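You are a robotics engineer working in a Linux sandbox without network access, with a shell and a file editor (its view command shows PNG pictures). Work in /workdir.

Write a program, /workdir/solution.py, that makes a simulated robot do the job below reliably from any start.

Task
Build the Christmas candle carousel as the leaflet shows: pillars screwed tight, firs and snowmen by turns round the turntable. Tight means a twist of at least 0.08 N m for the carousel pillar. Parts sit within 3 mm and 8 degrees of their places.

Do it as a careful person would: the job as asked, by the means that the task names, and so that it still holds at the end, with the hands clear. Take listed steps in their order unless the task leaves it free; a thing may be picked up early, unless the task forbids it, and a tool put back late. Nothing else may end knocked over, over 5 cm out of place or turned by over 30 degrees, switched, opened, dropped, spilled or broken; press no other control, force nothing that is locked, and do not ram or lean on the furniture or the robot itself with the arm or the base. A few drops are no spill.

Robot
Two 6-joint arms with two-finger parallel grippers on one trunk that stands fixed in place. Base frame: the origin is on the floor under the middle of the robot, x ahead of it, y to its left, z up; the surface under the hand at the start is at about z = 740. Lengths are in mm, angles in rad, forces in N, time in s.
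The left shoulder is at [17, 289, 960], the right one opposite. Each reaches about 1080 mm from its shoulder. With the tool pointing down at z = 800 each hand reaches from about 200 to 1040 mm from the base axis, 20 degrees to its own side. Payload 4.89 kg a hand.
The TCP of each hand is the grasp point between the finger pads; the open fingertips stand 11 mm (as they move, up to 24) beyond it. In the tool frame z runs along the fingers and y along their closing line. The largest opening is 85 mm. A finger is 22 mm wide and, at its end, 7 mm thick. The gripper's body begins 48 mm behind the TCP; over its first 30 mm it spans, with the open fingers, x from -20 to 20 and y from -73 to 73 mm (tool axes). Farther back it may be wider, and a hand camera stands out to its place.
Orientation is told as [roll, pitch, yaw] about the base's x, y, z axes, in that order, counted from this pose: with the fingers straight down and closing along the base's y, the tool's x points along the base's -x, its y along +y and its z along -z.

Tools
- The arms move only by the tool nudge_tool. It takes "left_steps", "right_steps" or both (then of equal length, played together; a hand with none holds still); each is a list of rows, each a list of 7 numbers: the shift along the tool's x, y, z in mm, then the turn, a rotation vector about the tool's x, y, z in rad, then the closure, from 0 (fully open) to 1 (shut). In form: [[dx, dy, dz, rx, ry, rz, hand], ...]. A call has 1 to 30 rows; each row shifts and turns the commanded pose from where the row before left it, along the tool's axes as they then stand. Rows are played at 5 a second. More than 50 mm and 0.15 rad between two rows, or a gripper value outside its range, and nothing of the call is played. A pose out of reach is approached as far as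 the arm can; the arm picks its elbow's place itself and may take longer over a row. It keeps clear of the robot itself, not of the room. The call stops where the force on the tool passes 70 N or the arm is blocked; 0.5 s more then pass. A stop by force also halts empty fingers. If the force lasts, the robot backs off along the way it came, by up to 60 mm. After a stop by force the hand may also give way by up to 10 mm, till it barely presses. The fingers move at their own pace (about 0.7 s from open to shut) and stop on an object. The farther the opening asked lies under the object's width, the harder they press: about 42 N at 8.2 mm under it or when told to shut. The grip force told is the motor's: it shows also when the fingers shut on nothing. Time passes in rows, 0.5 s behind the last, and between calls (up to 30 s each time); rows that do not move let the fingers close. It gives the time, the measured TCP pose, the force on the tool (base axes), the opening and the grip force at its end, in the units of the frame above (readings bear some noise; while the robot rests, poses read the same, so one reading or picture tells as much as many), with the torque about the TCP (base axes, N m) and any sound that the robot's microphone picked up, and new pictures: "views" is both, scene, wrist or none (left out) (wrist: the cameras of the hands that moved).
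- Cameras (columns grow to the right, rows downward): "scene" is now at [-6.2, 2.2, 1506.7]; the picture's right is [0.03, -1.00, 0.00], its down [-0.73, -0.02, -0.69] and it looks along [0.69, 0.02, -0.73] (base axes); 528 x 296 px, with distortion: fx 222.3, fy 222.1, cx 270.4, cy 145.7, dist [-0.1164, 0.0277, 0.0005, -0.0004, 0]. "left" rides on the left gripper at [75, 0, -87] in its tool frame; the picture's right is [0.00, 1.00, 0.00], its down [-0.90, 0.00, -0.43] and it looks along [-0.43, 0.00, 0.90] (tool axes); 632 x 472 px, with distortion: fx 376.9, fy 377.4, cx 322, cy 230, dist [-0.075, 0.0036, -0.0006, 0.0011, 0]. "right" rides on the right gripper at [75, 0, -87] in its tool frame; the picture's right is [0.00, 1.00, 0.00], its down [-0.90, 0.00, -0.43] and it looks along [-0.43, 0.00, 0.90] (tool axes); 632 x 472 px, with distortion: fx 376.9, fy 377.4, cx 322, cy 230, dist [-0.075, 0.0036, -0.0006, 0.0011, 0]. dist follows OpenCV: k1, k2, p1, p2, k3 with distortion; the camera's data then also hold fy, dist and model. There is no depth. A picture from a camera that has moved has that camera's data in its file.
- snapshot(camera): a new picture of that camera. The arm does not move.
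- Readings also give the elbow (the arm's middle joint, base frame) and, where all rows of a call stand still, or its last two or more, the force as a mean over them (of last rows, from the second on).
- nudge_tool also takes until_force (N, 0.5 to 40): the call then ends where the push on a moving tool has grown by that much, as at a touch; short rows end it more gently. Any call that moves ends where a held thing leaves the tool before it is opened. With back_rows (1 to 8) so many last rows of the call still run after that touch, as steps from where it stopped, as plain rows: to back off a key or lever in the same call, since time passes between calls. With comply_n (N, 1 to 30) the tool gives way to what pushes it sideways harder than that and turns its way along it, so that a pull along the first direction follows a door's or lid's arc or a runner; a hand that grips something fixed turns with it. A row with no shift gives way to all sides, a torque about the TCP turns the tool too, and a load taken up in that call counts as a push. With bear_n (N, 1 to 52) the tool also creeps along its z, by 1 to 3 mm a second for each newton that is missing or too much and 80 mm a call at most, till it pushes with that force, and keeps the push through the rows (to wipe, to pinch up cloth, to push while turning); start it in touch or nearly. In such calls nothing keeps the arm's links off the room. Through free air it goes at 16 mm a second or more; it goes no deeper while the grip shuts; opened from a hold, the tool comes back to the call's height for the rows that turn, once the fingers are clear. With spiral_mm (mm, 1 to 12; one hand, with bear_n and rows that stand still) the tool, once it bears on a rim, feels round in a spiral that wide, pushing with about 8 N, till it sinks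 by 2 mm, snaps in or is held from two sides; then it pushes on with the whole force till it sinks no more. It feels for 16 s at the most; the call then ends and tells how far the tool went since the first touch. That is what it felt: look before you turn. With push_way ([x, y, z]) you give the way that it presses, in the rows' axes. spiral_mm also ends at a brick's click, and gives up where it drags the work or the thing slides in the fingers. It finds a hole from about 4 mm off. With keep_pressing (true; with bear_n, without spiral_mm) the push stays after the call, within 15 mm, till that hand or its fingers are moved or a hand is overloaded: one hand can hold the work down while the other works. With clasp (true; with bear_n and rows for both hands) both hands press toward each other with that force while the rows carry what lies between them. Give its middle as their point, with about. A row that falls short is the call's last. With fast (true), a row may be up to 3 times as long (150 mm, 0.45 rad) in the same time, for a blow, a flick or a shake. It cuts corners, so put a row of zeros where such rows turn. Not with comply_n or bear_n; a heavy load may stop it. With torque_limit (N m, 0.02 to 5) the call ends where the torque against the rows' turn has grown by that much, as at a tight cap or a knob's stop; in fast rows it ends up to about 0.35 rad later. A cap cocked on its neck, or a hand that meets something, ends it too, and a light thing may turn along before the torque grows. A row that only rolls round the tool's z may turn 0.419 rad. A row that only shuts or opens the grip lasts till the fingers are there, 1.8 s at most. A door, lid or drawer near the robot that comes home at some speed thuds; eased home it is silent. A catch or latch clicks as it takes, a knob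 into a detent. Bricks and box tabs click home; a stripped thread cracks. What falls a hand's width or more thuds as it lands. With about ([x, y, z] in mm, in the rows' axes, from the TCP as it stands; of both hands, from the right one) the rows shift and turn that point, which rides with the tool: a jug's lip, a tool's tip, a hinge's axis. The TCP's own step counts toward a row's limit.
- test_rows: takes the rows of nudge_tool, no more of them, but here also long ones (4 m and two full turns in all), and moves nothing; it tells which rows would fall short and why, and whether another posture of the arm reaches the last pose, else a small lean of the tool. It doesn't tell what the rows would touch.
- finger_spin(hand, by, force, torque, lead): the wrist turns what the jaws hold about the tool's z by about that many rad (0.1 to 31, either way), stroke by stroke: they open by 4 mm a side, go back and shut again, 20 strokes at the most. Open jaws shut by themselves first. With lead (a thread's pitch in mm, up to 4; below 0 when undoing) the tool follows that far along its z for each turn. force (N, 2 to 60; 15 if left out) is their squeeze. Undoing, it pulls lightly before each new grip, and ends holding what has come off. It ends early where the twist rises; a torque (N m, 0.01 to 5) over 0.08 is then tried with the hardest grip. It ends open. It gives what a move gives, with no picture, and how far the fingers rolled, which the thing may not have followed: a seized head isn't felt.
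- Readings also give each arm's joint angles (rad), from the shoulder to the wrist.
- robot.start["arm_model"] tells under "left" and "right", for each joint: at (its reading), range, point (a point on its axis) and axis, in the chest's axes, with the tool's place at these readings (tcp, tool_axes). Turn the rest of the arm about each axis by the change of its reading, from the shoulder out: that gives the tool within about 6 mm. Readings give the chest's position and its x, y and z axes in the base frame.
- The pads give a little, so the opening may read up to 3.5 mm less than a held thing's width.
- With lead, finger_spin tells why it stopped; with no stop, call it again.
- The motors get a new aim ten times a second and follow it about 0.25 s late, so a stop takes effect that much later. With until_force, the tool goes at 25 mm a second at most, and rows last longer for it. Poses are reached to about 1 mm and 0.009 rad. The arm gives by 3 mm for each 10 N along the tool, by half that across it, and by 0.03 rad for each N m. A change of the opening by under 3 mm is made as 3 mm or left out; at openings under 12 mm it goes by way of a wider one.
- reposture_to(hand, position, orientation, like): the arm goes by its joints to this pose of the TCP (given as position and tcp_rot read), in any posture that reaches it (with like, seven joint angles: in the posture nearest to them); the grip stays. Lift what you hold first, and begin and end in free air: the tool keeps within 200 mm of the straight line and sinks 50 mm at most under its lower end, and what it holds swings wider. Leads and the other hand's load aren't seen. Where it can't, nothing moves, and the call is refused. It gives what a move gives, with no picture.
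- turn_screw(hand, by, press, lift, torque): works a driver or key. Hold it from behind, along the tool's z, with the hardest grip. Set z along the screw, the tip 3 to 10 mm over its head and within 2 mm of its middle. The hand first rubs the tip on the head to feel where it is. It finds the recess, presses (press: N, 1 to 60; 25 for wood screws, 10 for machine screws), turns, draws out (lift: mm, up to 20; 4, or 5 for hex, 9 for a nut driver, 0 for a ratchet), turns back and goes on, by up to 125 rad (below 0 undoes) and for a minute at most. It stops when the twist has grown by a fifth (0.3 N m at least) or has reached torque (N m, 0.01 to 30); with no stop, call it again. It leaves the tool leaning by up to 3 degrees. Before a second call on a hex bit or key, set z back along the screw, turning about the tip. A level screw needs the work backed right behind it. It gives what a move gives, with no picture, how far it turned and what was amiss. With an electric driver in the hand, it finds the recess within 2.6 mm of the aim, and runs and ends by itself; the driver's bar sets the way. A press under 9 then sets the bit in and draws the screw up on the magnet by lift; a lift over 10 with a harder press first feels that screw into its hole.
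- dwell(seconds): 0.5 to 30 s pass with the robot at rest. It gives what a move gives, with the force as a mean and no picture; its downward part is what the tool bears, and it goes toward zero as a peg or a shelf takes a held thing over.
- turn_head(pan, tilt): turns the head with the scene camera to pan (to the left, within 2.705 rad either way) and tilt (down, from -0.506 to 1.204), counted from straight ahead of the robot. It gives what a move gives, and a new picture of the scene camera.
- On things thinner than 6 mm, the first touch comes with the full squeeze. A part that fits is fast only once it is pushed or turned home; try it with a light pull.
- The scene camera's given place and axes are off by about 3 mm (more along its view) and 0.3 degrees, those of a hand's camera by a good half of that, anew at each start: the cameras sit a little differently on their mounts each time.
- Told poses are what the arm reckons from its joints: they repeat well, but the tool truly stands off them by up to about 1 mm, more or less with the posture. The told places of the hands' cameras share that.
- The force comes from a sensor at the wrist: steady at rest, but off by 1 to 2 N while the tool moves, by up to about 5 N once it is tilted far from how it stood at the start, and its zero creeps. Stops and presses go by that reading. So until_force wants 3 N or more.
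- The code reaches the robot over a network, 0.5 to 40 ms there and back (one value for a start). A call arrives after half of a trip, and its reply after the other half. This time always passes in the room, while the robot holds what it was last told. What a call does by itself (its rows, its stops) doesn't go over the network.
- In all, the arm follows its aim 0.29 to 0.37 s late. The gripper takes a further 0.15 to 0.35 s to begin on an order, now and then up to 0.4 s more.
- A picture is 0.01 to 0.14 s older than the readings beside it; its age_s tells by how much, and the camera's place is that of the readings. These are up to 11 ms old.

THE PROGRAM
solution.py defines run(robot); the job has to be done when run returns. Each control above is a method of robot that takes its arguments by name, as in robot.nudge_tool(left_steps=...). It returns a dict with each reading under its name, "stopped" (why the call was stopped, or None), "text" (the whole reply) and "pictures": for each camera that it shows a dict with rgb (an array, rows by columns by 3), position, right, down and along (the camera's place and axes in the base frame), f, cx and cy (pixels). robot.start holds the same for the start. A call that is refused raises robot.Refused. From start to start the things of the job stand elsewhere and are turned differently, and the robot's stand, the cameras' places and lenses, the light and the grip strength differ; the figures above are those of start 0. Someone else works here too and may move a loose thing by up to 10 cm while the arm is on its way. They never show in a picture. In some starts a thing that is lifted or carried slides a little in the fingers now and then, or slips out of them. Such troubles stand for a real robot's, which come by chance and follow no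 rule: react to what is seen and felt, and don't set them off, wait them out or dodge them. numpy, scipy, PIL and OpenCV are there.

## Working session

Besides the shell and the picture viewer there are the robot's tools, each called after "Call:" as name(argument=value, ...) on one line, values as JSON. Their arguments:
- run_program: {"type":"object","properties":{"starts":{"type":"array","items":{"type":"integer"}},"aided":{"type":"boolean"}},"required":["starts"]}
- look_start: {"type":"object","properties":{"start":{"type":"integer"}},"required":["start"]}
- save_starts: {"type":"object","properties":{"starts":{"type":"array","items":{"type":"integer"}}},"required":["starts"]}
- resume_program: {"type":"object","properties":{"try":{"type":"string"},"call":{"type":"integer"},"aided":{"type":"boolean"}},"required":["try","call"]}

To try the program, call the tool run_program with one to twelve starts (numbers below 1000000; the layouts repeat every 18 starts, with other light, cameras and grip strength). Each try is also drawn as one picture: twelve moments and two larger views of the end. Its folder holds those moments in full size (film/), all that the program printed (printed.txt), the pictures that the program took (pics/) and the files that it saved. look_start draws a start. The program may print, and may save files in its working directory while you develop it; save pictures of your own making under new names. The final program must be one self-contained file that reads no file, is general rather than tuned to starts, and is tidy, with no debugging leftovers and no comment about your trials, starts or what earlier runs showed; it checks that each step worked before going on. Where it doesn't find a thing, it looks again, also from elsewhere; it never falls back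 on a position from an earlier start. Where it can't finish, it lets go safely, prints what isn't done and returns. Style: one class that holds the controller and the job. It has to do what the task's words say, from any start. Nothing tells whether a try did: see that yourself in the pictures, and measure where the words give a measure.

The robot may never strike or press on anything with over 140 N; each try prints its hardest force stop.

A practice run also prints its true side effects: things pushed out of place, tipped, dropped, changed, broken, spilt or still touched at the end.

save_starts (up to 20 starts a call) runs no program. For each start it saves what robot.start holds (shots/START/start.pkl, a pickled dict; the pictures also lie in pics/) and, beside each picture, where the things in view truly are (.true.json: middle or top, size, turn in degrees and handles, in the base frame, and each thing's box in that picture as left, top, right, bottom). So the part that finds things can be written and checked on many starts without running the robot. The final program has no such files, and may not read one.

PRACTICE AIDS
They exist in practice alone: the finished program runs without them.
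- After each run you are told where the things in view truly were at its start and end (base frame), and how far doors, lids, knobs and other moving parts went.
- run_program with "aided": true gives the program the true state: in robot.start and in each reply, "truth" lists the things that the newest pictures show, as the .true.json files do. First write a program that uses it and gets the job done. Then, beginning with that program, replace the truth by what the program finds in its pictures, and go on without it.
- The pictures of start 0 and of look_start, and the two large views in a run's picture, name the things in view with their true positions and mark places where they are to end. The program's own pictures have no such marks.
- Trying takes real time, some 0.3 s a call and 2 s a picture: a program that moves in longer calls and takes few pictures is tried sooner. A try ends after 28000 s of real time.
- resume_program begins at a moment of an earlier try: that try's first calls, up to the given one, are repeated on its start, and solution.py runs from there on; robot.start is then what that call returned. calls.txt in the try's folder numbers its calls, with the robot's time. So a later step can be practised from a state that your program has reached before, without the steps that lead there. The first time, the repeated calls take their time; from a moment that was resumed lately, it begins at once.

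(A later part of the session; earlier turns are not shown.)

```bash
cd /workdir; sed -n 1,440p dev/b_class.py
```

```text
class CarouselBuilder:
    """Drives both arms through the steps of the leaflet."""

    def __init__(self, robot):
        self.robot = robot
        self.readings = robot.start
        self.opening = {hand: WIDEST for hand in SIDE}
        self.mount = {camera: np.zeros(6) for camera in ('scene', *SIDE)}
        self.gains = {camera: np.ones(3, np.float32) for camera in self.mount}
        self.front = None
        self.table = None
        self.room = None
        self.clutter = np.zeros((0, 4))
        self.base = None
        self.places = []
        self.loose = []
        self.mounted = []
        self.held = None
        self.failures = 0

    # ---- Moving the arms

    def tool(self, hand):
        axes = Rotation.from_euler('xyz', self.readings[hand + '_tcp_rot']).as_matrix() * [-1, 1, -1]
        return np.array(self.readings[hand + '_position'], float), axes

    def pose(self, hand):
        position, axes = self.tool(hand)
        return unwound(hand, [*position, np.arctan2(-axes[0, 1], axes[1, 1]), np.arctan2(-axes[2, 0], -axes[2, 2])])[0]

    def play(self, hand, steps, **options):
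        """Plays steps (shift and turn in the tool's axes) and tells whether all of them ran."""
        closure = float(np.clip((WIDEST - self.opening[hand]) / 85.8, 0, 1))
        rows = [[*map(float, step), closure] for step in steps]
        for first in range(0, len(rows), 30):
            try:
                self.readings = self.robot.nudge_tool(**{hand + '_steps': rows[first:first + 30]}, **options)
            except self.robot.Refused as refusal:
                raise Setback('a move was refused: %s' % refusal)
            self.check_grip()
            if self.readings['stopped']:
                return False
        return True

    def steps_through(self, hand, poses):
        position, axes = self.tool(hand)
        steps = []
        for pose in poses:
            after = hand_axes(pose[3], pose[4])
            steps.append(np.r_[(pose[:3] - position) @ axes, turn_of(axes.T @ after)])
            position, axes = pose[:3], after
        return steps

    def follow(self, hand, stations, step=42, **options):
        """Goes in straight legs from station to station, with a short rest at each."""
        start, poses = self.pose(hand), []
        for station in stations:
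            if length(station - start) > 1e-3:
                poses += list(leg(hand, start, station, step, 0.135))
                poses.append(poses[-1])
                start = station
        return self.play(hand, self.steps_through(hand, poses), **options)

    def set_opening(self, hand, opening):
        if opening != self.opening[hand]:
            self.opening[hand] = opening
            self.play(hand, [np.zeros(6)])

    def parts(self):
        return [part for part in (self.base, *self.loose, *self.mounted) if part]

    def obstacles(self, without=None):
        return np.vstack([self.clutter, all_balls(part for part in self.parts() if part is not without)])

    def route(self, hand, start, goal, opening, load):
        """The stations of the best way up, across and down again, or None."""
        balls, lowest = self.obstacles(), max(start[2], goal[2])
        detours = [None] + [end[:3] + offset for end in (goal, start) for offset in circle(130, 8)]
        ways = []
        for height, detour in product(lowest + np.array([0, 20, 45, 75, 110, 150, 200, 260]), detours):
            stations = [start, raised(start, height - start[2]), raised(goal, height - goal[2]), goal]
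            if detour is not None:
                stations.insert(2, np.r_[detour[:2], height, (start[3:] + goal[3:]) / 2])
            effort = length(np.diff(stations, axis=0)[:, :3]).sum() + (0 if detour is None else 80)
            if load is None and length(goal[:2] - start[:2]) > 60:
                effort += 2.5 * max(TABLE + 240 - height, 0)
            if height < TABLE + 480 or height == lowest:
                ways.append((effort, stations))
        at_ends = np.minimum(clearance(hand, within_reach(hand, [start, goal]), opening, balls, load), 6)
        best, least = None, np.inf
        for effort, stations in sorted(ways, key=lambda way: way[0]):
            if effort >= least:
                break
            legs = [leg(hand, a, b, 9, 0.08) for a, b in zip(stations, stations[1:])]
            gaps = clearance(hand, np.vstack(legs), opening, balls, load)
            up, across, down = np.split(gaps, [len(legs[0]), -len(legs[-1]) - 1])
            squeeze = max(at_ends[0] - up.min(), at_ends[1] - down.min(), 0)
            margin = min(up[-1], across.min(initial=99), down[0])
            effort += 15 * max(28 - margin, 0) + 15 * max(squeeze - 2, 0)
            if squeeze < 6 and margin > 3 and effort < least:
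                best, least = stations, effort
        return best

    def travel(self, hand, goal):
        """Brings the hand to the pose, clear of all that is known, with the other arm out of the way."""
        other = 'left' if hand == 'right' else 'right'
        if self.pose(other)[1] * SIDE[other] < 470:
            self.park(other)
        self.move_clear(hand, goal)

    def move_clear(self, hand, goal):
        goal = within_reach(hand, unwound(hand, goal))[0]
        load = None
        if self.held and self.held.hand == hand:
            load = balls_of(self.held)
            load = np.vstack([load, load - np.r_[LONGEST_SLIDE * self.tool(hand)[1][2], 0]])
        stations = self.route(hand, self.pose(hand), goal, self.readings[hand + '_width'], load)
        if stations is None:
            raise Setback('there is no free way for the %s hand' % hand)
        if not self.follow(hand, stations[1:], 42 if load is None else 30) or length(self.pose(hand)[:3] - goal[:3]) > 6:
            raise Setback('the %s hand was stopped on its way' % hand)

    def park(self, hand):
        self.move_clear(hand, [480, 500 * SIDE[hand], TABLE + 340, 0, 0])

    def settle(self, hand, point, in_tool):
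        """Brings a point of the tool frame over a point of the room, to the nearest millimetre."""
        for _ in range(2):
            position, axes = self.tool(hand)
            error = np.round(0.9 * (point - position - axes @ in_tool)) * [1, 1, 0]
            if error.any():
                self.play(hand, [np.r_[error @ axes, 0, 0, 0], np.zeros(6)])

    def lift(self, hand, height, step=15, **options):
        """Moves straight up, or down for a negative height; tells whether it got all the way."""
        count = int(np.ceil(abs(height) / step))
        return self.play(hand, [np.r_[height / count * self.tool(hand)[1][2], 0, 0, 0] for _ in range(count)], **options)

    # ---- Looking

    def look(self, camera):
        picture = self.robot.snapshot(camera=camera)['pictures'][camera]
        view = make_view(picture, self.mount[camera], self.gains[camera], 0 if camera in SIDE else 150)
        view.camera, self.gains[camera] = camera, view.gains
        view.parts = self.parts() + ([self.carried()] if self.held else [])
        if camera in SIDE:
            hide_fingers(view, *self.tool(camera), self.readings[camera + '_width'])
        return view

    def look_at(self, hand, pose):
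        self.travel(hand, pose)
        self.set_opening(hand, WIDEST)
        return self.look(hand)

    def look_from(self, hand, target, yaw, tilt):
        """Looks at the target from the free pose that is nearest to this yaw and tilt."""
        options = product(np.arange(-np.pi, np.pi, 0.2), (0, 0.15, 0.3, 0.45, 0.6), (300, 350, 400))
        yaws, tilts, distances = np.array(list(options)).T
        poses = hand_poses(target - hand_axes(yaws, tilts) @ CLEAR_SIGHT * distances[:, None], CAMERA, yaws, tilts)
        gaps = clearance(hand, poses, WIDEST, self.obstacles())
        cost = abs(wrap(yaws - yaw)) + 2 * abs(tilts - tilt) + 0.006 * distances + 0.2 * np.maximum(30 - gaps, 0)
        if gaps[cost.argmin()] < 12:
            raise Setback('the %s hand finds no room to look from' % hand)
        return self.look_at(hand, poses[cost.argmin()])

    def look_round(self, hand, target, tilt):
        """Looks at the target from three sides."""
        return [self.look_from(hand, target, yaw * SIDE[hand], lean) for yaw, lean in ((0.65, tilt), (-0.45, 0.6), (-1.55, tilt))]

    def nearest_hand(self, point):
        return min(SIDE, key=lambda hand: 0.1 * abs(self.pose(hand)[1] - point[1]) - SIDE[hand] * point[1])

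    def find_table(self):
        grid = table_grid((250, -200), (900, 200))
        for tilt in (None, 0.95, 0.7):
            if tilt:
                self.readings = self.robot.turn_head(pan=0.0, tilt=tilt)
            rows = np.flatnonzero(bare_table([self.look('scene')], grid).mean(1) > 0.5)
            if len(rows) > 20:
                return grid[rows[0], 0, 0]
        raise Setback('the table is not in sight')

    def overview(self, shift):
        """Pictures of the whole table from high above, by both hands."""
        stations = ((90, 330, 340, 0, -0.1), (300, 370, 320, -0.25, 0), (330, 110, 310, -0.25, 0), (90, 90, 340, 0, -0.1))
        return [self.look_at(hand, [self.front + x + shift, side * (y + shift), TABLE + z, side * yaw, tilt])
                for hand, side in SIDE.items() for x, y, z, yaw, tilt in stations]

    def lacking(self):
        """The kinds of the parts whose whereabouts are not known."""
        known = [part.kind for part in self.parts()]
        return [kind for kind, spec in PARTS.items() for _ in range(spec.count - known.count(kind))]

    def take_stock(self, views):
        """Finds the base, the loose parts that stand on the table and all else there; tells whether the base was found."""
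        grid = table_grid((self.front - 20, -660), (self.front + 720, 660))
        bare = bare_table(views, grid)
        seen = np.max([sample(view.open, project(view, grid)) for view in views], axis=0) > 0.5
        labels = ndimage.label(bare > 0.5)[0]
        if not labels.any():
            return False
        top = np.zeros(bare.shape, np.uint8)
        cv2.fillConvexPoly(top, cv2.convexHull(cv2.findNonZero(np.uint8(labels == np.bincount(labels[labels > 0]).argmax()))), 1)
        vacant, tall, found = cv2.erode(top, ring(0, 12), borderValue=0) > 0, None, []
        for kind, spec in PARTS.items():
            if kind == 'turntable':
                unknown = np.uint8(vacant & seen & (bare < 0.5))
                tall = cv2.dilate(cv2.morphologyEx(unknown, cv2.MORPH_OPEN, ring(0, 58)), ring(0, 28)) & unknown
                vacant &= cv2.dilate(tall, ring(0, 5)) == 0
            wanted = spec.count - sum(part.kind == kind for part in self.mounted)
            score, yaws = likeness(kind, views, grid, bare) if wanted else (None, None)
            if kind == 'base' and self.base:
                score += 0.2 * (length(grid - self.base.foot) < 30)
            for _ in range(wanted):
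                cell = np.unravel_index(np.where(vacant & (length(grid[..., :2]) < 1090), score, -1).argmax(), score.shape)
                if score[cell] > (0.35 if kind == 'base' else 0.55):
                    found.append(Bag(kind=kind, foot=grid[cell].copy(), axes=turn(yaws[cell] * UP), place=None))
                    vacant &= ~footprint(grid, found[-1], 9)
            if not found:
                return False
        low = cv2.morphologyEx(np.uint8(vacant & seen & (bare < 0.5)), cv2.MORPH_OPEN, ring(0, 14))
        self.clutter = np.vstack([stacked_balls(grid, tall, np.arange(10, 235, 18), 11), stacked_balls(grid, low, (6, 13), 6)])
        self.table = grid[::2, ::2][(top > cv2.erode(tall, ring(0, 15)))[::2, ::2]]
        self.room = grid[cv2.erode(np.uint8(vacant & (bare > 0.5)), ring(0, 45), borderValue=0) > 0]
        self.loose = found[1:]
        for part in self.loose:
            if part.kind == 'candle' and agreement(views, part.foot + circle(13, 24) + 18 * UP, 'wood').mean() > 0.4:
                part.foot[2] += RACK_FLOOR
        self.move_base(self.orient_base(views, found[0].foot))
        return True

    def orient_base(self, views, foot):
        """The base near this point, with the yaw of its studs' line, found from its cups and from what stands on the studs."""
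        moves = np.array(list(product(range(-8, 9, 2), range(-8, 9, 2), np.arange(0, np.pi / 2, 0.03))))
        rims = np.array([cup_rims(np.r_[foot + [x, y, 0], yaw])[:, ::4] for x, y, yaw in moves])
        rims -= 0.1 * (rims - rims.mean(2, keepdims=True))
        x, y, yaw = moves[agreement(views, rims, 'brass').mean((1, 2)).argmax()]
        foot = foot + [x, y, 0]
        studs = foot + STUD * heading(yaw + np.arange(4) * np.pi / 2)[:, None] + np.multiply.outer([21, 24, 27], UP)
        marks = agreement(views, studs, 'wood').sum(1)
        yaw += np.pi / 2 * (marks[1] + marks[3] > marks[0] + marks[2])
        if self.base:
            yaw = yaw_of(self.base) + wrap(yaw - yaw_of(self.base), np.pi / 2 if self.mounted else np.pi)
        return Bag(kind='base', foot=foot, axes=turn(yaw * UP))

    def move_base(self, seen):
        """Notes where the base now is, and with it all that is mounted on it."""
        swing = seen.axes @ self.base.axes.T if self.base else np.eye(3)
        self.base = self.base or Bag(kind='base')
        self.base.foot, self.base.axes = seen.foot, seen.axes
        for part in self.mounted:
            part.axes = swing @ part.axes
            part.foot = self.seat_of(part.place).foot

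    def calibrate(self, hand):
        """Finds how the hand's camera sits on its mount, from three looks at the base's cups."""
        views = self.look_round(hand, self.base.foot + 31 * UP, 0)
        seen = fit_cups(views, self.base, self.mount[hand], [10, 10, 0.25, 0.1, 1.5, 1.5, 2.5, 0.003, 0.003, 0.003])
        if seen.support < 0.5:
            raise Setback('the base is not where it was seen')
        self.mount[hand] = seen.error
        self.move_base(seen)
        return views

    def survey(self):
        """Looks over the table till all parts are found, each time from other places."""
        if self.front is None:
            for hand in SIDE:
                self.park(hand)
            self.front = self.find_table()
        before, views = [part for part in self.loose if stands(part)], []
        for shift in (0, 60, -50):
            views += self.overview(shift)
            if not self.take_stock(views):
                continue
            for hand in ('right', 'left'):
                if not self.mount[hand].any():
                    views += self.calibrate(hand)
                    self.take_stock([remount(view, self.mount[view.camera]) for view in views])
            if self.mounted:
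                views += self.inspect()
            for part in list(self.loose) if self.places else ():
                if not any(old.kind == part.kind and length(old.foot - part.foot) < 8 for old in before):
                    self.forget(part)
                    self.identify(part.kind, middle_of(part))
            for kind in self.lacking():
                self.search(views, kind)
            if not self.lacking():
                return
        if self.base is None:
            raise Setback('the base is not to be found')

    def search(self, views, kind):
        """Looks for a part that may have fallen anywhere, at the spots whose colour no known part accounts for."""
        near_base = self.table[length(self.table - self.base.foot) < 100]
        points = np.vstack([(self.table if height < 60 else near_base) + height * UP for height in range(8, 230, 9)])
        ratings = evidence(views, kind, self.parts())(points)
        order = np.argsort(-ratings)[:(ratings > 0.2).sum()]
        guesses = [guess_pose(views, kind, self.parts(), spot) for spot in spread_out(points[order], 45, 8)]
        spots = np.array([middle_of(guess) for guess in sorted(guesses, key=lambda guess: -guess.rating)])
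        for spot in spread_out(spots, 45, 3):
            if self.identify(kind, spot):
                return

    def identify(self, kind, spot):
        """Looks closely at the spot, and notes the part if it is there, however it lies."""
        views = self.look_round(self.nearest_hand(spot), spot, 0.15)
        part = fit_freely(views, guess_pose(views, kind, self.parts(), spot))
        if part.support < 0.5 or any(other.kind == kind and length(middle_of(other) - middle_of(part)) < 12 for other in self.parts()):
            return False
        self.loose.append(part)
        return True

    def forget(self, part):
        self.loose = [other for other in self.loose if other is not part]
        self.mounted = [other for other in self.mounted if other is not part]

    def inspect(self):
        """Looks at the carousel from three sides, and strikes from the list of mounted parts those that are not in place."""
        views = self.look_round(self.nearest_hand(self.base.foot), self.base.foot + 60 * UP, 0.3)
        self.sight_base(views)
        figures = [part for part in self.mounted if part.place.on_turntable]
        if figures:
            swings = np.arange(-np.pi, np.pi, 0.02)
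            cores = np.vstack([circle(7, 8) + height * UP for height in (12, 22)])
            worth = -0.1 * abs(swings)
            for figure in figures:
                feet = self.turntable().foot + np.array([turn(swing * UP) for swing in swings]) @ (figure.foot - self.turntable().foot)
                worth = worth + agreement(views, feet[:, None] + cores, PARTS[figure.kind].colour).mean(1)
            self.turntable().axes = turn(swings[worth.argmax()] * UP) @ self.turntable().axes
            self.move_base(self.base)
        for part in list(self.mounted):
            if not (part.place.turned > 3 or part.kind == 'turntable' and figures or self.in_place(views, part)):
                self.forget(part)
        return views

    def in_place(self, views, part):
        seen = fit_outline(views, part, np.diag([1.5, 1.5, 1.5, 0, 0, 0])[:3], (6, 4, 2.5))
        return seen.shown < 30 or seen.support > 0.3 and length(seen.foot - part.foot) < 5

    def sight_base(self, views):
        """Corrects the base's place by its rim, its cups and its candles, unless it is hidden from these views."""
        candles = [part for part in self.mounted if part.kind == 'candle']
        freedom = np.diag([10, 10, 0, 0, 0, 0.03])[[0, 1, 5] if candles else [0, 1]]
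        seen = fit_outline(views, self.base, freedom, (18, 10, 5, 2.5), riders=candles)
        if seen.shown < 50:
            return
        cups = fit_cups(views, seen, self.mount[views[0].camera], [3, 3, 0.3, 0.03])
        if seen.support < 0.35 or not candles and cups.shown > 40 and cups.support < 0.3:
            raise Setback('the base is not where it was seen')
        self.move_base(cups if cups.support > (0.7 if candles else 0.4) else seen)

    def find_base_again(self, hand):
        """Looks at the whole base from close by, where it may have been shifted or turned."""
        views = [self.look_from(hand, self.base.foot + 31 * UP, -0.45 * SIDE[hand], 0.1)]
        grid = table_grid(self.base.foot - 240, self.base.foot + 240)
        score = likeness('base', views, grid, bare_table(views, grid))[0]
        self.move_base(self.orient_base(views, grid[np.unravel_index(score.argmax(), score.shape)]))
        self.sight_base(views)

    def sight_turntable(self, view):
        """Corrects how the mounted turntable is turned."""
        seen = fit_sockets(view, self.turntable(), 0, np.pi / 4)
        if seen.support < 0.03:
            raise Setback("the turntable's sockets are not to be seen")
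        self.turntable().axes = seen.axes
        self.move_base(self.base)

    def sight(self, view, part):
        """Corrects a part's place from a close look."""
        if part.kind == 'turntable' and part.place:
            self.sight_base([view])
            self.sight_turntable(view)
            return
        freedom = np.diag([8, 8, 0, 0, 0, 0.1])[[0, 1] if stands(part) and part.kind != 'bridge' else [0, 1, 5]]
        seen = fit_outline([view], part, freedom, (18, 10, 5, 2.5), middle_of(part))
        if seen.support < 0.35:
            self.loose = [other for other in self.loose if other is not part]
            raise Setback('the %s is not where it was seen' % part.kind)
        if part.kind == 'turntable' and stands(part):
            seen = fit_sockets(view, seen, 3, np.pi / 4)
        part.foot, part.axes = seen.foot, seen.axes

    # ---- Choosing grips

    def grip_options(self, hand, part, grip, opening, heights, straight, least=1.5):
        """Poses in which the hand has the part by this grip, from all sides that it allows, and what each is worth."""
        yaws = bearing(long_axis(part)) + np.arange(0, 2 * np.pi, np.pi / 24)
        poses = unwound(hand, grip_poses(part, grip, yaws[abs(heading(yaws + np.pi / 2) @ long_axis(part)) < 0.1]))
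        balls, gaps = self.obstacles(part), np.where((poses[:, 4] > -1.6) & (poses[:, 4] < 1), 12.0, -99)
        for height in heights:
            alive = gaps > least
            higher = raised(poses[alive], height)
            room = clearance(hand, higher if height <= straight else within_reach(hand, higher), opening, balls)
            gaps[alive] = np.minimum(gaps[alive], room)
        arm = arm_shape(hand, raised(poses, straight))
        worth = gaps - 0.08 * np.maximum(arm.span - 770, 0) - 0.7 * abs(poses[:, 3] - arm.azimuth)
        worth -= self.failures * np.random.default_rng(self.failures).random(len(poses))
        return poses, np.where(gaps > least, worth, -np.inf)

    def plan(self, part, goal, drop, tight):
        """The best way to take the part and to lower it by drop onto the goal with the same grip, or None.

        A tight plan opens the fingers less and leaves no margin to the things around.
        """
        best, (spare, least) = None, (7, -2) if tight else (13, 1.5)
        for hand, grip in product(SIDE, grips_for(part, goal.place is not None)):
            bonus = -0.5 * grip.rank - 0.001 * length(self.pose(hand)[:2] - part.foot[:2])
            if best and best.worth > 24 + bonus:
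                continue
            takes, take_worth = self.grip_options(hand, part, grip, grip.width + spare, (0, 15, 35, 60, 90), 15, least)
            if take_worth.max() == -np.inf:
                continue
            heights = (0, drop / 2, drop + 5, drop + 25, drop + 50, drop + 80)
            puts, put_worth = self.grip_options(hand, goal, grip, grip.width + min(spare, 9), heights, drop + 5, least)
            worth = take_worth.max() + put_worth.max() + bonus
            if worth > (best.worth if best else -np.inf):
                best = Bag(hand=hand, grip=grip, spare=spare, worth=worth,
                           take=takes[take_worth.argmax()], put=puts[put_worth.argmax()])
        return best

    def plan_sweep(self, part, wanted):
        """The hand, the grip and the range of yaws in which the part is best turned about its own axis."""
        balls, best = self.obstacles(part), None
        for hand, grip in product(SIDE, grips_for(part, True)):
            yaws = arm_shape(hand, hand_poses(placed(part, grip.height * UP), np.zeros(3), 0, 0)).azimuth + np.arange(-2.8, 2.81, 0.1)
            poses = grip_poses(part, grip, yaws)
            free = (clearance(hand, poses, grip.width + 11, balls) > 5) & (arm_shape(hand, raised(poses, 12)).span < 803)
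            for stretch in ndimage.find_objects(ndimage.label(free)[0]):
                low, high = yaws[stretch].min(), yaws[stretch].max()
                worth = min(high - low, wanted) - 2 * grip.tilt - 0.001 * length(self.pose(hand)[:2] - part.foot[:2])
                if high - low > 0.5 and (best is None or worth > best.worth):
                    unused = max(high - low - wanted, 0) / 2
                    best = Bag(hand=hand, grip=grip, spare=13, low=low + unused, high=high - unused, worth=worth)
        if best is None:
            raise Setback('no hand can turn the ' + part.kind)
        return best
```

```bash
cd /workdir; sed -n 440,870p dev/b_class.py
```

```text
    # ---- Taking and carrying

    def check_grip(self):
        if self.held and (self.readings[self.held.hand + '_width'] < 2.5 or 'left the tool' in str(self.readings['stopped'])):
            kind, self.held = self.held.kind, None
            raise Setback('the %s slipped out' % kind)

    def carried(self, grasp=None):
        """The held part, in the room's frame."""
        position, axes = self.tool(self.held.hand)
        grasp = grasp or self.held
        return Bag(kind=grasp.kind, foot=position + axes @ grasp.foot, axes=axes @ grasp.axes, place=None)

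    def in_hand(self, hand, part):
        position, axes = self.tool(hand)
        return Bag(kind=part.kind, foot=(part.foot - position) @ axes, axes=axes.T @ part.axes)

    def close_in(self, part, plan, yaw):
        """Looks at the part from just above, then brings the open fingers round it."""
        hand, pose = plan.hand, grip_poses(part, plan.grip, yaw)[0]
        above = max(top_of(part) + 16, TABLE + 70) + 26 - pose[2]
        if self.opening[hand] > plan.grip.width + plan.spare:
            self.set_opening(hand, plan.grip.width + plan.spare)
        self.travel(hand, raised(pose, above))
        self.set_opening(hand, plan.grip.width + plan.spare)
        before = bearing(long_axis(part))
        self.sight(self.look(hand), part)
        if part.kind == 'bridge' or not stands(part):
            yaw += wrap(bearing(long_axis(part)) - before)
        pose = unwound(hand, grip_poses(part, plan.grip, yaw))[0]
        self.follow(hand, [raised(pose, above)])
        if not self.follow(hand, [pose], 5, until_force=9):
            self.lift(hand, 30)
            raise Setback('the fingers met something at the ' + part.kind)
        self.settle(hand, pose[:3], np.zeros(3))

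    def squeeze(self, part, plan):
        self.set_opening(plan.hand, 0)
        if abs(self.readings[plan.hand + '_width'] - plan.grip.width) > (2.5 if stands(part) else 4):
            self.set_opening(plan.hand, max(self.readings[plan.hand + '_width'], plan.grip.width) + plan.spare)
            self.withdraw(plan.hand, part)
            self.loose = [other for other in self.loose if other is not part]
            raise Setback('the fingers did not close on the ' + part.kind)

    def take(self, part, plan):
        hand = plan.hand
        self.close_in(part, plan, plan.take[3])
        self.squeeze(part, plan)
        self.forget(part)
        grasp = self.in_hand(hand, part)
        grasp.foot[1] = 0
        grasp.axes = turn(np.cross(grasp.axes[:, 2], grasp.axes[:, 2] * [1, 0, 1])) @ grasp.axes
        self.held = Bag(**vars(grasp), hand=hand, as_taken=grasp, origin=part.foot, plan=plan)
        self.follow(hand, [raised(self.pose(hand), 15), raised(self.pose(hand), 38)], 15)
        if stands(part):
            view = self.look(hand)
            self.sight_carried(view)
            if part.kind == 'bridge':
                self.check_ends(view)

    def sight_carried(self, view):
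        """Corrects how the held part sits in the fingers, where it may have slid down."""
        part, (position, axes) = self.carried(self.held.as_taken), self.tool(self.held.hand)
        side, none = axes[:, 1], np.zeros(3)
        ahead, pivot = np.cross(side, UP), position + axes @ self.held.plan.grip.in_tool
        freedom = [np.r_[3 * UP, none], np.r_[0.4 * ahead, none], np.r_[0.5 * side, none],
                   np.r_[none, 0.002 * side], np.r_[none, 0.005 * ahead]]
        best = None
        for slide in np.arange(0, LONGEST_SLIDE + 6, 4):
            seen = fit_outline([view], shifted(part, np.r_[-slide * UP, none], pivot), freedom, (6, 4, 2.5), pivot)
            if best is None or seen.support > best.support + 0.05:
                best = seen
        if best.support < 0.2:
            raise Setback('the %s does not sit in the fingers as it should' % part.kind)
        vars(self.held).update(vars(self.in_hand(self.held.hand, best)))

    def check_ends(self, view):
        """Makes sure that the held bridge ends where it should."""
        bridge = self.carried()
        points, normals = outline(view, bridge)
        ends = (abs(points[:, 0]) > 81.5) & (abs(points[:, 1]) < 10)
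        found = colour_edges(view, project(view, placed(bridge, points[ends])), normals[ends], 'brown', 8)[1]
        if found.sum() < 0.3 * ends.sum():
            raise Setback('the bridge is not held where it should be')

    def carrying_pose(self, foot, yaw):
        """The pose that holds the held part upright with its foot there."""
        up = self.held.axes[:, 2]
        return hand_poses(foot, self.held.foot, yaw, np.arctan2(-up[0], -up[2]))[0]

    def let_go(self):
        """Opens the fingers, draws the hand up and gives the part as it was left."""
        part, hand, plan = self.carried(), self.held.hand, self.held.plan
        self.held = None
        self.set_opening(hand, max(plan.grip.width, PARTS[part.kind].width) + min(plan.spare, 9))
        self.withdraw(hand, part)
        return part

    def withdraw(self, hand, part):
        self.follow(hand, [raised(self.pose(hand), top_of(part) + 42 - self.pose(hand)[2])], 15)

    def set_down(self, pose):
        """Lowers the held part onto the table near this pose of the hand, and lets go."""
        hand = self.held.hand
        self.travel(hand, raised(pose, 30))
        self.lift(hand, -44, 2, until_force=4)
        part = self.let_go()
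        if stands(part):
            part.foot[2], part.axes = TABLE, turn(yaw_of(part) * UP)
        self.loose.append(part)
        return part

    def free_spots(self, part, axes):
        """The part with these axes, just over free spots of the table, the handiest first."""
        balls, near = self.obstacles(part), (middle_of(part) + self.base.foot - [250, 0, 0]) / 2
        for spot in spread_out(self.room[length(self.room - near).argsort()], 55, 14):
            moved = resting(part.kind, axes, spot + 4 * UP)
            own = balls_of(moved)
            if (spatial.distance.cdist(own[:, :2], balls[:, :2]) - own[:, 3:] - balls[:, 3]).min() > 22:
                yield moved

    def restand(self, part, goal, drop, tight):
        """Stands the part on a free spot from which a grip leads on to the goal, if any; tells whether it could."""
        for moved in self.free_spots(part, np.eye(3)):
            plan = self.plan(part, moved, 5, tight)
            if plan and (goal is None or self.plan(moved, goal, drop, tight)):
                self.take(part, plan)
                self.set_down(plan.put)
                return True
        return False

    def relay(self, part, tight):
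        """Lays a fallen part on a free spot, turned so that it can be stood up from there; tells whether it could."""
        for yaw in (np.pi, 2.2, -2.2):
            axes = turn((yaw - bearing(long_axis(part))) * UP) @ part.axes
            for moved in self.free_spots(part, axes):
                plan = self.plan(part, moved, 5, tight)
                if plan and self.plan(moved, resting(part.kind, np.eye(3), np.r_[middle_of(moved)[:2], TABLE + 4]), 5, False):
                    self.take(part, plan)
                    laid = self.set_down(plan.put)
                    self.forget(laid)
                    if not self.identify(laid.kind, middle_of(laid)):
                        raise Setback('the %s has rolled away' % laid.kind)
                    return True
        return False

    def tidy(self, part):
        """Stands up a part that has fallen, or takes it off the carousel."""
        for place in self.places:
            if place.kind == part.kind and self.seat_of(place) and not self.part_at(place):
                if stands(part) and length(self.seat_of(place).foot - part.foot) < 3:
                    self.forget(part)
                    return self.note_mounted(part, place)
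        for tight in (False, True):
            if self.restand(part, None, 0, tight) or not stands(part) and self.relay(part, tight):
                return
        raise Setback('no grip picks up the fallen ' + part.kind)

    def free_hands(self):
        """Puts the held part down on the free spot that is nearest to where it was taken."""
        if not self.held:
            return
        hand, balls, load, pose = self.held.hand, self.obstacles(), balls_of(self.held), self.pose(self.held.hand)
        own = balls_of(self.carried())
        bottom = (own[:, 2] - own[:, 3]).min()
        if length(pose[:2] - self.base.foot[:2]) < 110 and bottom < TABLE + 235:
            self.follow(hand, [raised(pose, TABLE + 235 - bottom)], 20)
        for spot in spread_out(self.room[length(self.room - self.held.origin).argsort()], 30, 60):
            middle = spot + (own[:, 2].mean() - bottom + 4) * UP
            poses = unwound(hand, hand_poses(middle, load[:, :3].mean(0), np.arange(0, 2 * np.pi, np.pi / 12), pose[4]))
            gaps = np.min([clearance(hand, raised(poses, height), 40, balls, load) for height in (2, 40)], axis=0)
            if gaps.max() > 6:
                worth = np.minimum(gaps, 15) - abs(poses[:, 3] - pose[3])
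                self.set_down(poses[np.where(gaps > 6, worth, -99).argmax()])
                return
        raise Setback('there is no room to put down the ' + self.held.kind)

    # ---- Mounting

    def list_places(self):
        """The places of all parts, in the leaflet's order; of like places the far ones come first."""
        def far_first(offsets):
            return sorted(offsets, key=lambda offset: -placed(self.base, offset)[0])

        studs, middle = far_first(circle(STUD, 2)), np.zeros(3)
        steps = [*product(['pillar'], studs), ('turntable', middle), *zip(('snowman', 'fir') * 2, circle(SOCKET, 4)),
                 *product(['candle'], far_first(circle(CUP, 8)[1::2])), ('bridge', middle), *product(['finial'], studs),
                 ('fan', middle)]
        return [Bag(kind=kind, offset=offset + PARTS[kind].seat * UP, on_turntable=kind in ('snowman', 'fir'), turned=0.0, tight=False)
                for kind, offset in steps]

    def turntable(self):
        return next((part for part in self.mounted if part.kind == 'turntable'), None)

    def part_at(self, place):
        return next((part for part in self.mounted if part.place is place), None)

    def seat_of(self, place):
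        """A part as it would sit in this place; None while the turntable that has the place is not mounted."""
        host = self.turntable() if place.on_turntable else self.base
        return host and Bag(kind=place.kind, foot=self.base.foot + host.axes @ place.offset, axes=self.base.axes, place=place)

    def note_mounted(self, part, place):
        part.place, part.foot, part.axes = place, self.seat_of(place).foot, turn(yaw_of(part) * UP)
        self.mounted.append(part)

    def line_up(self, place, yaw):
        """Brings the held part just over its place, by eye; gives the yaw that the hand then has."""
        hand = self.held.hand
        for _ in range(3):
            view = self.look(hand)
            self.sight_carried(view)
            self.sight_base([view])
            if place.on_turntable:
                self.sight_turntable(view)
            if place.kind == 'bridge':
                yaw = self.pose(hand)[3] + wrap(yaw_of(self.base) - yaw_of(self.carried()), np.pi)
            point = self.seat_of(place).foot + (PARTS[place.kind].entry - PARTS[place.kind].seat + 6) * UP
            correction = length((point - self.carried().foot)[:2])
            if correction > 16:
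                raise Setback("the %s's place has moved" % place.kind)
            self.follow(hand, [unwound(hand, self.carrying_pose(point, yaw))[0]], 8)
            if correction < 4:
                break
        self.settle(hand, point, self.held.foot)
        return yaw

    def height(self):
        return self.carried().foot[2] - self.base.foot[2]

    def sink(self, hand, spec):
        """Lowers the held part till it bears on something."""
        stages = [(spec.entry - 4, 1), (172, 4)] if self.held.kind == 'bridge' else []
        for end, step in stages + [(spec.seat - 7, 1)]:
            if self.height() > end + 0.5 and not self.lift(hand, end - self.height(), step, until_force=4):
                return
        raise Setback('there is nothing under the ' + self.held.kind)

    def push_down(self, hand, rows, **options):
        self.play(hand, [np.zeros(6)] * rows, bear_n=5, push_way=[float(x) for x in -self.tool(hand)[1][2]], **options)

    def insert(self, place, yaw):
        """Lowers the held part into its place; where it catches, feels for the hole, and looks again if that fails."""
        hand, spec = self.held.hand, PARTS[place.kind]
        seated = spec.seat + min(0.4 * (spec.entry - spec.seat), 5)
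        self.travel(hand, self.carrying_pose(self.seat_of(place).foot + (spec.entry - spec.seat + 24) * UP, yaw))
        for _ in range(3):
            yaw = self.line_up(place, yaw)
            self.sink(hand, spec)
            for _ in range(2):
                if self.height() > spec.seat + 1.5:
                    self.push_down(hand, 8)
                before = self.height()
                if before > seated:
                    self.push_down(hand, 2, spiral_mm=4)
                if self.height() < seated:
                    return
                if self.height() > before - 2:
                    break
            self.lift(hand, spec.entry + 10 - self.height(), 8)
        raise Setback('the %s does not go into its place' % place.kind)

    def fill(self, place):
        """Mounts the part that is easiest to get in this place, or first moves it to where it can be got."""
        parts = [part for part in self.loose if part.kind == place.kind]
        if not parts:
            raise Setback('a %s is not to be found' % place.kind)
        if not any(map(stands, parts)):
            return self.tidy(parts[0])
        if place.on_turntable:
            self.present(place)
        goal, drop = self.seat_of(place), PARTS[place.kind].entry - PARTS[place.kind].seat
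        parts = sorted(filter(stands, parts), key=lambda part: length(part.foot - goal.foot))
        for tight in (False, True):
            for part in parts:
                plan = self.plan(part, goal, drop, tight)
                if plan:
                    return self.mount_part(part, place, plan)
            if self.restand(parts[0], goal, drop, tight):
                return
        raise Setback('no grip leads the %s to its place' % place.kind)

    def mount_part(self, part, place, plan):
        if part.kind == 'fan':
            self.sight_base([self.look_from(plan.hand, self.base.foot + 31 * UP, -0.45 * SIDE[plan.hand], 0.1)])
        self.take(part, plan)
        self.insert(place, plan.put[3])
        part = self.let_go()
        self.note_mounted(part, place)
        view = self.look(plan.hand)
        self.sight_base([view])
        if not self.in_place([view], part):
            raise Setback('the %s did not stay in its place' % part.kind)

    def twist(self, sweep, angle, pace, **options):
        """Turns the hand clockwise about the upright line through its grip; gives how far it went."""
        before, count, tilt = self.pose(sweep.hand)[3], int(np.ceil(abs(angle) / pace)), sweep.grip.tilt
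        if tilt:
            options['about'] = [float(x) for x in sweep.grip.in_tool]
        axis = np.array([0, 0, 0, np.sin(tilt), 0, np.cos(tilt)])
        self.play(sweep.hand, [axis * angle / count for _ in range(count)], **options)
        return before - self.pose(sweep.hand)[3]

    def torque(self, hand):
        self.readings = self.robot.dwell(seconds=0.5)
        return self.readings[hand + '_ft_torque'][2]

    def screw_tight(self, pillar):
        """Screws a pillar down its stud, stroke by stroke, till it takes a firm twist."""
        sweep, place = self.plan_sweep(pillar, 5.4), pillar.place
        hand, pace, most = sweep.hand, 0.14 if sweep.grip.tilt else 0.4, max(place.turned, THREAD) + 8
        self.close_in(pillar, sweep, sweep.high)
        while not place.tight and place.turned < most:
            self.squeeze(pillar, sweep)
            quick = min(sweep.high - sweep.low, THREAD - 0.8 - place.turned)
            if quick > 0.05:
                place.turned += self.twist(sweep, quick, pace, torque_limit=0.2)
            left, twist = self.pose(hand)[3] - sweep.low, None
            if left > 0.3:
                for _ in range(4):
                    if self.readings[hand + '_force'][2] < 5:
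                        self.lift(hand, -2, 1)
                place.turned += self.twist(sweep, min(left, max(THREAD + 0.35 - place.turned, 0.5)), 0.045, torque_limit=0.17)
                twist = self.torque(hand)
            self.set_opening(hand, sweep.grip.width + 11)
            place.offset[2] = PARTS['pillar'].seat - min(place.turned, THREAD) / (2 * np.pi)
            pillar.foot[2] = TABLE + place.offset[2]
            place.tight = twist is not None and self.torque(hand) - twist > TIGHT and place.turned > THREAD - 3
            if not place.tight:
                self.twist(sweep, self.pose(hand)[3] - sweep.high, pace)
                self.follow(hand, grip_poses(pillar, sweep.grip, sweep.high))
        self.withdraw(hand, pillar)
        if not place.tight:
            raise Setback('the pillar does not take hold on its stud')
        self.find_base_again(hand)

    def present(self, place):
        """Turns the turntable by its rod till this socket lies on the side where figures are best put in."""
        turntable, options = self.turntable(), []

        def owing(side):
            return wrap(yaw_of(turntable) + bearing(place.offset) - side)

        figures = np.mean([part.foot for part in self.loose if part.kind in ('fir', 'snowman')], axis=0)
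        for hand, side in product(SIDE, yaw_of(self.base) + np.array([-1, 1]) * np.pi / 2):
            goal = Bag(kind='fir', foot=turntable.foot + SOCKET * heading(side) + 5 * UP, axes=np.eye(3))
            worth = self.grip_options(hand, goal, grips_for(goal, True)[0], 33, (0, 12, 40, 80), 12)[1].max()
            options.append((worth + 3 * SIDE[hand] * np.sign(figures[1] - turntable.foot[1]) - 0.5 * abs(owing(side)), side))
        side = max(options)[1]
        for _ in range(6):
            if abs(owing(side)) < 0.15:
                return
            sweep = self.plan_sweep(turntable, abs(owing(side)) + 0.05)
            start, end = (sweep.high, sweep.low) if owing(side) > 0 else (sweep.low, sweep.high)
            self.close_in(turntable, sweep, start)
            self.squeeze(turntable, sweep)
            angle = wrap(owing(side) - (start - end)) + start - end
            went = self.twist(sweep, np.clip(angle, min(start - end, 0), max(start - end, 0)), 0.13)
            self.play(sweep.hand, [np.zeros(6)] * 2)
            self.set_opening(sweep.hand, sweep.grip.width + 11)
            self.withdraw(sweep.hand, turntable)
            turntable.axes = turn(-went * UP) @ turntable.axes
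            self.sight(self.look(sweep.hand), turntable)
        raise Setback('the turntable does not stay as it is turned')

    # ---- The job

    def undone(self):
        return [place for place in self.places if not self.part_at(place) or place.kind == 'pillar' and not place.tight]

    def next_step(self):
        """Clears the carousel of what has fallen on it, else goes on with the leaflet; looks it over when all is mounted."""
        place = self.undone()[0]
        astray = [part for part in self.loose if length(balls_of(part)[:, :2] - self.base.foot[:2]).min() < 85]
        if astray:
            self.tidy(astray[0])
        elif self.part_at(place):
            self.screw_tight(self.part_at(place))
        else:
            self.fill(place)
        if not self.undone():
            self.inspect()
            if self.undone():
                raise Setback('the %s is not in its place' % self.undone()[0].kind)

    def stand_back(self):
        """Lets go of what is held, low over whatever is beneath if there is no better place, and takes both hands away."""
        try:
            self.free_hands()
        except Setback as setback:
            print('Setback:', setback)
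        for hand in SIDE:
            try:
                if self.held and self.held.hand == hand:
                    self.lift(hand, TABLE - self.pose(hand)[2], 3, until_force=4)
                    self.let_go()
                self.park(hand)
            except Setback:
                self.follow(hand, [raised(self.pose(hand), max(TABLE + 340 - self.pose(hand)[2], 0))], 20)

    def build(self):
        """Works step by step; after a setback it frees the hands, looks over the table and goes on from what it finds."""
        surveyed = False
        for _ in range(MOST_STEPS):
            try:
                if not surveyed:
                    self.free_hands()
                    self.survey()
                    self.places, surveyed = self.places or self.list_places(), True
                before = len(self.undone())
                if before:
                    self.next_step()
                if len(self.undone()) < before:
                    self.failures = 0
            except Setback as setback:
                print('Setback:', setback)
                self.failures, surveyed = self.failures + 1, False
            if self.failures > MOST_FAILURES or surveyed and not self.undone():
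                break
        self.stand_back()
        if not self.places:
            print('Not done: nothing is built.')
        elif self.undone():
            print('Not done:', ', '.join(place.kind + ' (not tight)' * bool(self.part_at(place)) for place in self.undone()))
        else:
            print('The carousel is built.')


def run(robot):
    CarouselBuilder(robot).build()
```

```bash
cd /workdir; cat dev/c_dbg.py; cat dev/off.py; cat dev/lg.sh dev/pf.py dev/mo.py dev/slides.py
```

```text
import json, time, traceback, pickle, copy
class Dbg(CarouselBuilder):
    LIMIT=6
    def __init__(s,robot):
        super().__init__(robot); s.f=open('log.txt','w'); s.depth=0; s.truth=[]; s.n=0; s.all=[]; s.bad=0; s.npic=0; s.g=open('pics.jsonl','w'); s.states=open('states.pkl','wb'); s.why=''
        class P:
            def __getattr__(_,name):
                fn=getattr(robot,name)
                if name in('start','Refused'): return fn
                def call(**k):
                    o=fn(**k); s.n+=1
                    if o.get('truth') and name=='snapshot':
                        s.truth=o['truth']; s.all=(s.all+[s.truth])[-8:]
                    if name=='snapshot':
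                        import sys; fr=sys._getframe(2); s.npic+=1
                        print(json.dumps(dict(n=s.n,t=s.readings['t'],why=fr.f_code.co_name,cam=k['camera'],w=s.readings.get(k['camera']+'_width'),held=s.held and s.held.kind,truth=o.get('truth'))),file=s.g,flush=True)
                        pickle.dump((s.n,{a:b for a,b in vars(s).items() if a in('opening','mount','gains','front','base','loose','mounted','held','places','clutter')},{a:b for a,b in s.readings.items() if a not in('pictures','text','truth')}),s.states); s.states.flush()
                    extra=[l for l in o['text'].split('\n') if not l.startswith(('t:','left_','right_','chest','head','left joints','right joints')) and name!='snapshot' and l and 'changed by as much' not in l and 'torque grew' not in l]
                    if extra: s.log('!!',str(extra)[:200],*([s.held.kind,'from',s.held.origin,'at',np.array(o[s.held.hand+'_position'])] if s.held else []))
                    return o
                return call
        s.robot=P()
    def log(s,*a):
        print(f'{s.n:4d} {s.readings["t"]:6.1f}','  '*s.depth,*[np.round(x,1 if isinstance(x,np.ndarray) else 2).tolist() if isinstance(x,(np.ndarray,float,np.floating)) else x for x in a],file=s.f,flush=True)
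    def true(s,p):
        T=[t for t in s.truth if p.kind in t['name']]
        if not T: return ''
        mid=placed(p,RINGS[p.kind][-1,0,2]/2*UP); t=min(T,key=lambda t:length(np.array(t['centre'])-mid))
        return f"true d{np.round(np.array(t['centre'])-mid,1).tolist()} z{t['foot_top_z'][0]} tilt{t['tilt']} yaw{t['yaw']}"
    def sight(s,v,p):
        a=p.foot.copy(); LAST.clear()
        try: super().sight(v,p)
        finally: s.log('sight',p.kind,p.foot,'moved',p.foot-a,LAST,s.true(p))
    def sight_base(s,v):
        a=s.base.foot.copy(); y=yaw_of(s.base); LAST.clear()
        try: return super().sight_base(v)
        finally: s.log('base',s.base.foot,np.degrees(yaw_of(s.base)),'moved',s.base.foot-a,np.degrees(yaw_of(s.base)-y),LAST)
    def sight_carried(s,v,*k):
        LAST.clear()
        try: return super().sight_carried(v,*k)
        finally: s.log('held',s.held.kind,'d',s.carried().foot-s.carried(s.held.as_taken).foot,'w',s.readings[s.held.hand+'_width'],LAST,s.true(s.carried()))
    def sight_turntable(s,v,t,sw):
        a=t.foot.copy(); y=yaw_of(t); LAST.clear()
        try: super().sight_turntable(v,t,sw)
        finally: s.log('sockets',t.foot-a,np.degrees(wrap(yaw_of(t)-y)),np.degrees(yaw_of(t)),LAST,s.true(t))
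    def settle(s,h,point,it):
        n=s.n; super().settle(h,point,it); p,A=s.tool(h); s.log('settle',s.n-n,point-p-A@it)
    def sink(s,h,spec):
        super().sink(h,spec); s.log('sink',s.held.kind,s.height(),'seat',spec.seat,'entry',spec.entry)
    def feel_in(s,h):
        a=s.carried().foot; super().feel_in(h); s.log('feel',s.held.kind,s.height(),s.carried().foot-a)
    def twist(s,sw,spec,angle,pace,**k):
        f=s.readings[sw.hand+'_force'][2]; r=super().twist(sw,spec,angle,pace,**k)
        if angle>0: s.log('twist',angle,r[0],'press',f,s.readings[sw.hand+'_ft_torque'][2])
        return r
    def torque(s,h):
        r=super().torque(h); s.log('torque',r); return r
    def plan(s,*a):
        t=time.time(); r=super().plan(*a); s.log('plan',a[0].kind,a[0].foot,r and (r.hand,r.tilt,r.offset,round(float(r.worth),1),np.round([r.take[3],r.put[3]],2).tolist()),time.time()-t); return r
    def plan_sweep(s,*a):
        r=super().plan_sweep(*a); s.log('sweep',r.hand,r.tilt,r.low,r.high); return r
    def take_stock(s,v):
        r=super().take_stock(v)
        def err(p): return int(min([length(np.array(t['centre'][:2])-placed(p,RINGS[p.kind][-1,0,2]/2*UP)[:2]) for T in s.all for t in T if p.kind in t['name']],default=-1))
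        s.log('stock',len(v),r,' '.join(f'{p.kind[:4]}({p.foot[0]:.0f},{p.foot[1]:.0f},{p.foot[2]:.0f})e{err(p)}' for p in s.loose if err(p)>6 or p.foot[2]>741),len(s.clutter)); return r
    def calibrate(s,h):
        LAST.clear(); r=super().calibrate(h); s.log('calib',h,s.mount[h][:3],s.mount[h][3:]*1e3,s.base.foot,LAST); return r
    def persist(s,step,*a):
        def wrapped(*a):
            s.log('STEP',step.__name__,a[0] if a and isinstance(a[0],str) else getattr(a[0],'kind','') if a else ''); s.depth+=1
            try: return step(*a)
            except Setback as e:
                s.log('SETBACK',e); s.bad+=1
                if s.bad>=s.LIMIT: raise RuntimeError('too many setbacks')
                raise
            finally: s.depth-=1
        return super().persist(wrapped,*a)
LAST={}
def spy(name):
    fn=globals()[name]
    def g(*a,**k):
        r=fn(*a,**k); LAST[name[4:7]]=max(round(float(r.support),2),LAST.get(name[4:7],0))
        if hasattr(r,'shown'): LAST['shown']=int(r.shown)
        return r
    globals()[name]=g
for n in('fit_outline','fit_cups','fit_sockets'): spy(n)
def run(robot):
    b=Dbg(robot)
    try: b.build()
    except Exception as e:
        b.log('FAILED',traceback.format_exc()[-900:]); print('FAILED',repr(e))
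    b.log('END')
import json,glob,cv2,numpy as np,sys,time
exec(open('/workdir/dev/a_head.py').read()+open('/workdir/dev/b_class.py').read())
np.set_printoptions(precision=2,suppress=True,linewidth=160)
def pic(f):
    f=f.replace('.png',''); d=json.load(open(f+'.json')); d['rgb']=cv2.imread(f+'.png')[...,::-1].copy(); return d
COL={'table':(90,50,20),'red':(0,0,255),'green':(0,220,0),'white':(255,255,255),'brown':(20,70,140),'wood':(120,200,230),'brass':(0,255,255)}
def classes(v):
    im=np.zeros(v.rgb.shape,np.uint8)
    for k,c in COL.items(): im[v.masks[k]>.5]=c
    return im
def sheet(ims,cols,f,sc=1):
    ims=[cv2.resize(i,None,fx=sc,fy=sc,interpolation=cv2.INTER_AREA if sc<1 else cv2.INTER_CUBIC) for i in ims]
    H=max(i.shape[0] for i in ims); W=max(i.shape[1] for i in ims)
    ims=[np.pad(i,((0,H-i.shape[0]),(0,W-i.shape[1]),(0,0))) for i in ims]
    while len(ims)%cols: ims.append(np.zeros_like(ims[0]))
    cv2.imwrite(f,np.vstack([np.hstack(ims[i:i+cols]) for i in range(0,len(ims),cols)]))
def tool_of(v):
    Rc=np.array([[0,1,0],[-.90,0,-.43],[-.43,0,.90]]).T; u,_,vt=np.linalg.svd(Rc); A=v.told_R@(u@vt).T
    return v.told_p-A@np.array([75.7,-.6,-87.2]),A
def load(f,w=85,e=np.zeros(6)):
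    v=make_view(pic(f),e,np.ones(3,np.float32)); v.camera=f.replace('.png','').split('_')[-1]
    if 'scene' not in f: hide_fingers(v,*tool_of(v),w)
    return v
def thing_of(t,z=0):
    k=[k for k in PARTS if k in t['name']][0]
    return Bag(kind=k,foot=np.r_[t['centre'][:2],t['foot_top_z'][0]+z],axes=turn(UP*np.radians(t['yaw'])))
def overlay(v,r,size=40):
    uv=project(v,placed(r,outline(v,r)[0])); c=((uv.min(0)+uv.max(0))/2).astype(int); size=max(size,int((uv.max(0)-uv.min(0)).max()/2+20)); k=280/size
    M=np.array([[k,0,-(c[0]-size)*k],[0,k,-(c[1]-size)*k]],float)
    im=cv2.warpAffine(np.clip(255*(v.rgb/255)**.7,0,255).astype(np.uint8)[...,::-1].copy(),M,(560,560),flags=cv2.INTER_CUBIC)
    for q in uv: cv2.circle(im,tuple(np.round(M@np.r_[q,1]).astype(int).tolist()),1,(255,0,255),-1)
    return im[::-1,::-1].copy()
def stub():
    st={'t':0}
    for h,s in SIDE.items(): st.update({h+'_position':[480,500*s,1080],h+'_tcp_rot':[0,0,0],h+'_width':85})
    return CarouselBuilder(Bag(start=st))
def shots(run):
    d='/workdir/runs/'+run+'/'; fs=sorted((f for f in glob.glob(d+'pics/*.png') if '/000_' not in f),key=lambda f:int(f.split('/')[-1].split('_')[0]))
    P=[json.loads(l) for l in open(d+'pics.jsonl')]; assert len(P)==len(fs),(len(P),len(fs))
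    for p,f in zip(P,fs): p['file']=f
    return {p['n']:p for p in P}
import pickle
def states(run):
    f=open('/workdir/runs/'+run+'/states.pkl','rb'); R={}
    while True:
        try: n,a,r=pickle.load(f)
        except EOFError: return R
        R[n]=(a,r)
def at(run,n,S=None,P=None):
    S=S or states(run); P=P or shots(run); a,r=S[n]
    b=CarouselBuilder(Bag(start=r,snapshot=lambda camera:{'pictures':{camera:pic(P[n]['file'])}})); vars(b).update(a)
    for p in b.mounted:
        if not hasattr(p.place,'on_turntable'): p.place.on_turntable=p.kind in('fir','snowman'); p.place.kind=p.kind; p.place.offset=p.place.offset+21*UP*p.place.on_turntable
    return b,b.look(P[n]['cam'])
def restock(run,b):
    S=states(run); P=shots(run); ns=[n for n in P if P[n]['why'] in('overview','look_from','look_at')][:14]
    V=[remount(at(run,n,S,P)[1],b.mount[P[n]['cam']]) for n in ns]
    c=stub(); c.front=b.front; c.take_stock(V); b.clutter,b.room=c.clutter,c.room; return V
def topview(b,f,extra=()):
    im=np.full((800,1300,3),255,np.uint8)
    for B,c in((b.obstacles(),None),*extra):
        for x,y,z,r in B[B[:,2].argsort()]:
            h=int(np.clip((z-740)*1.2,0,255)); cv2.circle(im,(int(650-y),int(1200-x)),int(r),c or (255-h,120,h),1 if c else -1)
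    cv2.imwrite(f,im)
# usage: lg.sh run from to
awk -v a=$2 -v b=$3 '$1>=a && $1<=b' /workdir/runs/$1/log.txt | grep -v -E "^ *[0-9]+ +[0-9.]+ +(twist|torque)|torque grew" | sed -E "s/np.float64//g; s/ +/ /g; s/'//g; s/, /,/g" | cut -c1-${4:-170}
exec(open('/workdir/dev/off.py').read())
# usage: pf.py run:n run:n ...  -> file names
for a in sys.argv[1:]:
    r,n=a.split(':'); S=shots(r)
    for k in n.split(','): print(S[int(k)]['file'])
import sys, numpy as np, cv2
# usage: mo.py out cols scale rot files...
out=sys.argv[1]; cols=int(sys.argv[2]); sc=float(sys.argv[3]); rot=int(sys.argv[4])
ims=[]
for f in sys.argv[5:]:
    im=cv2.imread(f)
    if rot: im=im[::-1,::-1].copy()
    if im.shape[:2]!=(472,632):
        c=np.zeros((472,632,3),np.uint8); k=min(632/im.shape[1],472/im.shape[0]); im=cv2.resize(im,None,fx=k,fy=k); c[:im.shape[0],:im.shape[1]]=im[:472,:632]; im=c
    im=cv2.resize(im,None,fx=sc,fy=sc,interpolation=cv2.INTER_CUBIC if sc>1 else cv2.INTER_AREA)
    cv2.putText(im,f.split('/')[-1][:-4],(5,20),0,.6,(0,255,255),2)
    ims.append(im)
while len(ims)%cols: ims.append(np.zeros_like(ims[0]))
cv2.imwrite(out,np.vstack([np.hstack(ims[i:i+cols]) for i in range(0,len(ims),cols)]))
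import sys,re,glob
for d in sys.argv[1:]:
    out=[]; last=None
    for l in open(d+'/log.txt'):
        m=re.search(r'^ *(\d+).* held (\w+) .*true d\[(.*?)\] z(\S+) tilt(\d+)',l)
        if 'STEP' in l: last=None
        if m:
            v=[float(x) for x in m[3].split(',')]
            if max(map(abs,v))>3 or int(m[5])>1:
                if last is None or max(abs(a-b) for a,b in zip(v,last))>1.5: out.append(f'{m[1]}:{m[2]}{v}t{m[5]}')
                last=v
        if 'left the tool' in l: out.append(l.split()[0]+':DROP')
    print(d,*out)
```

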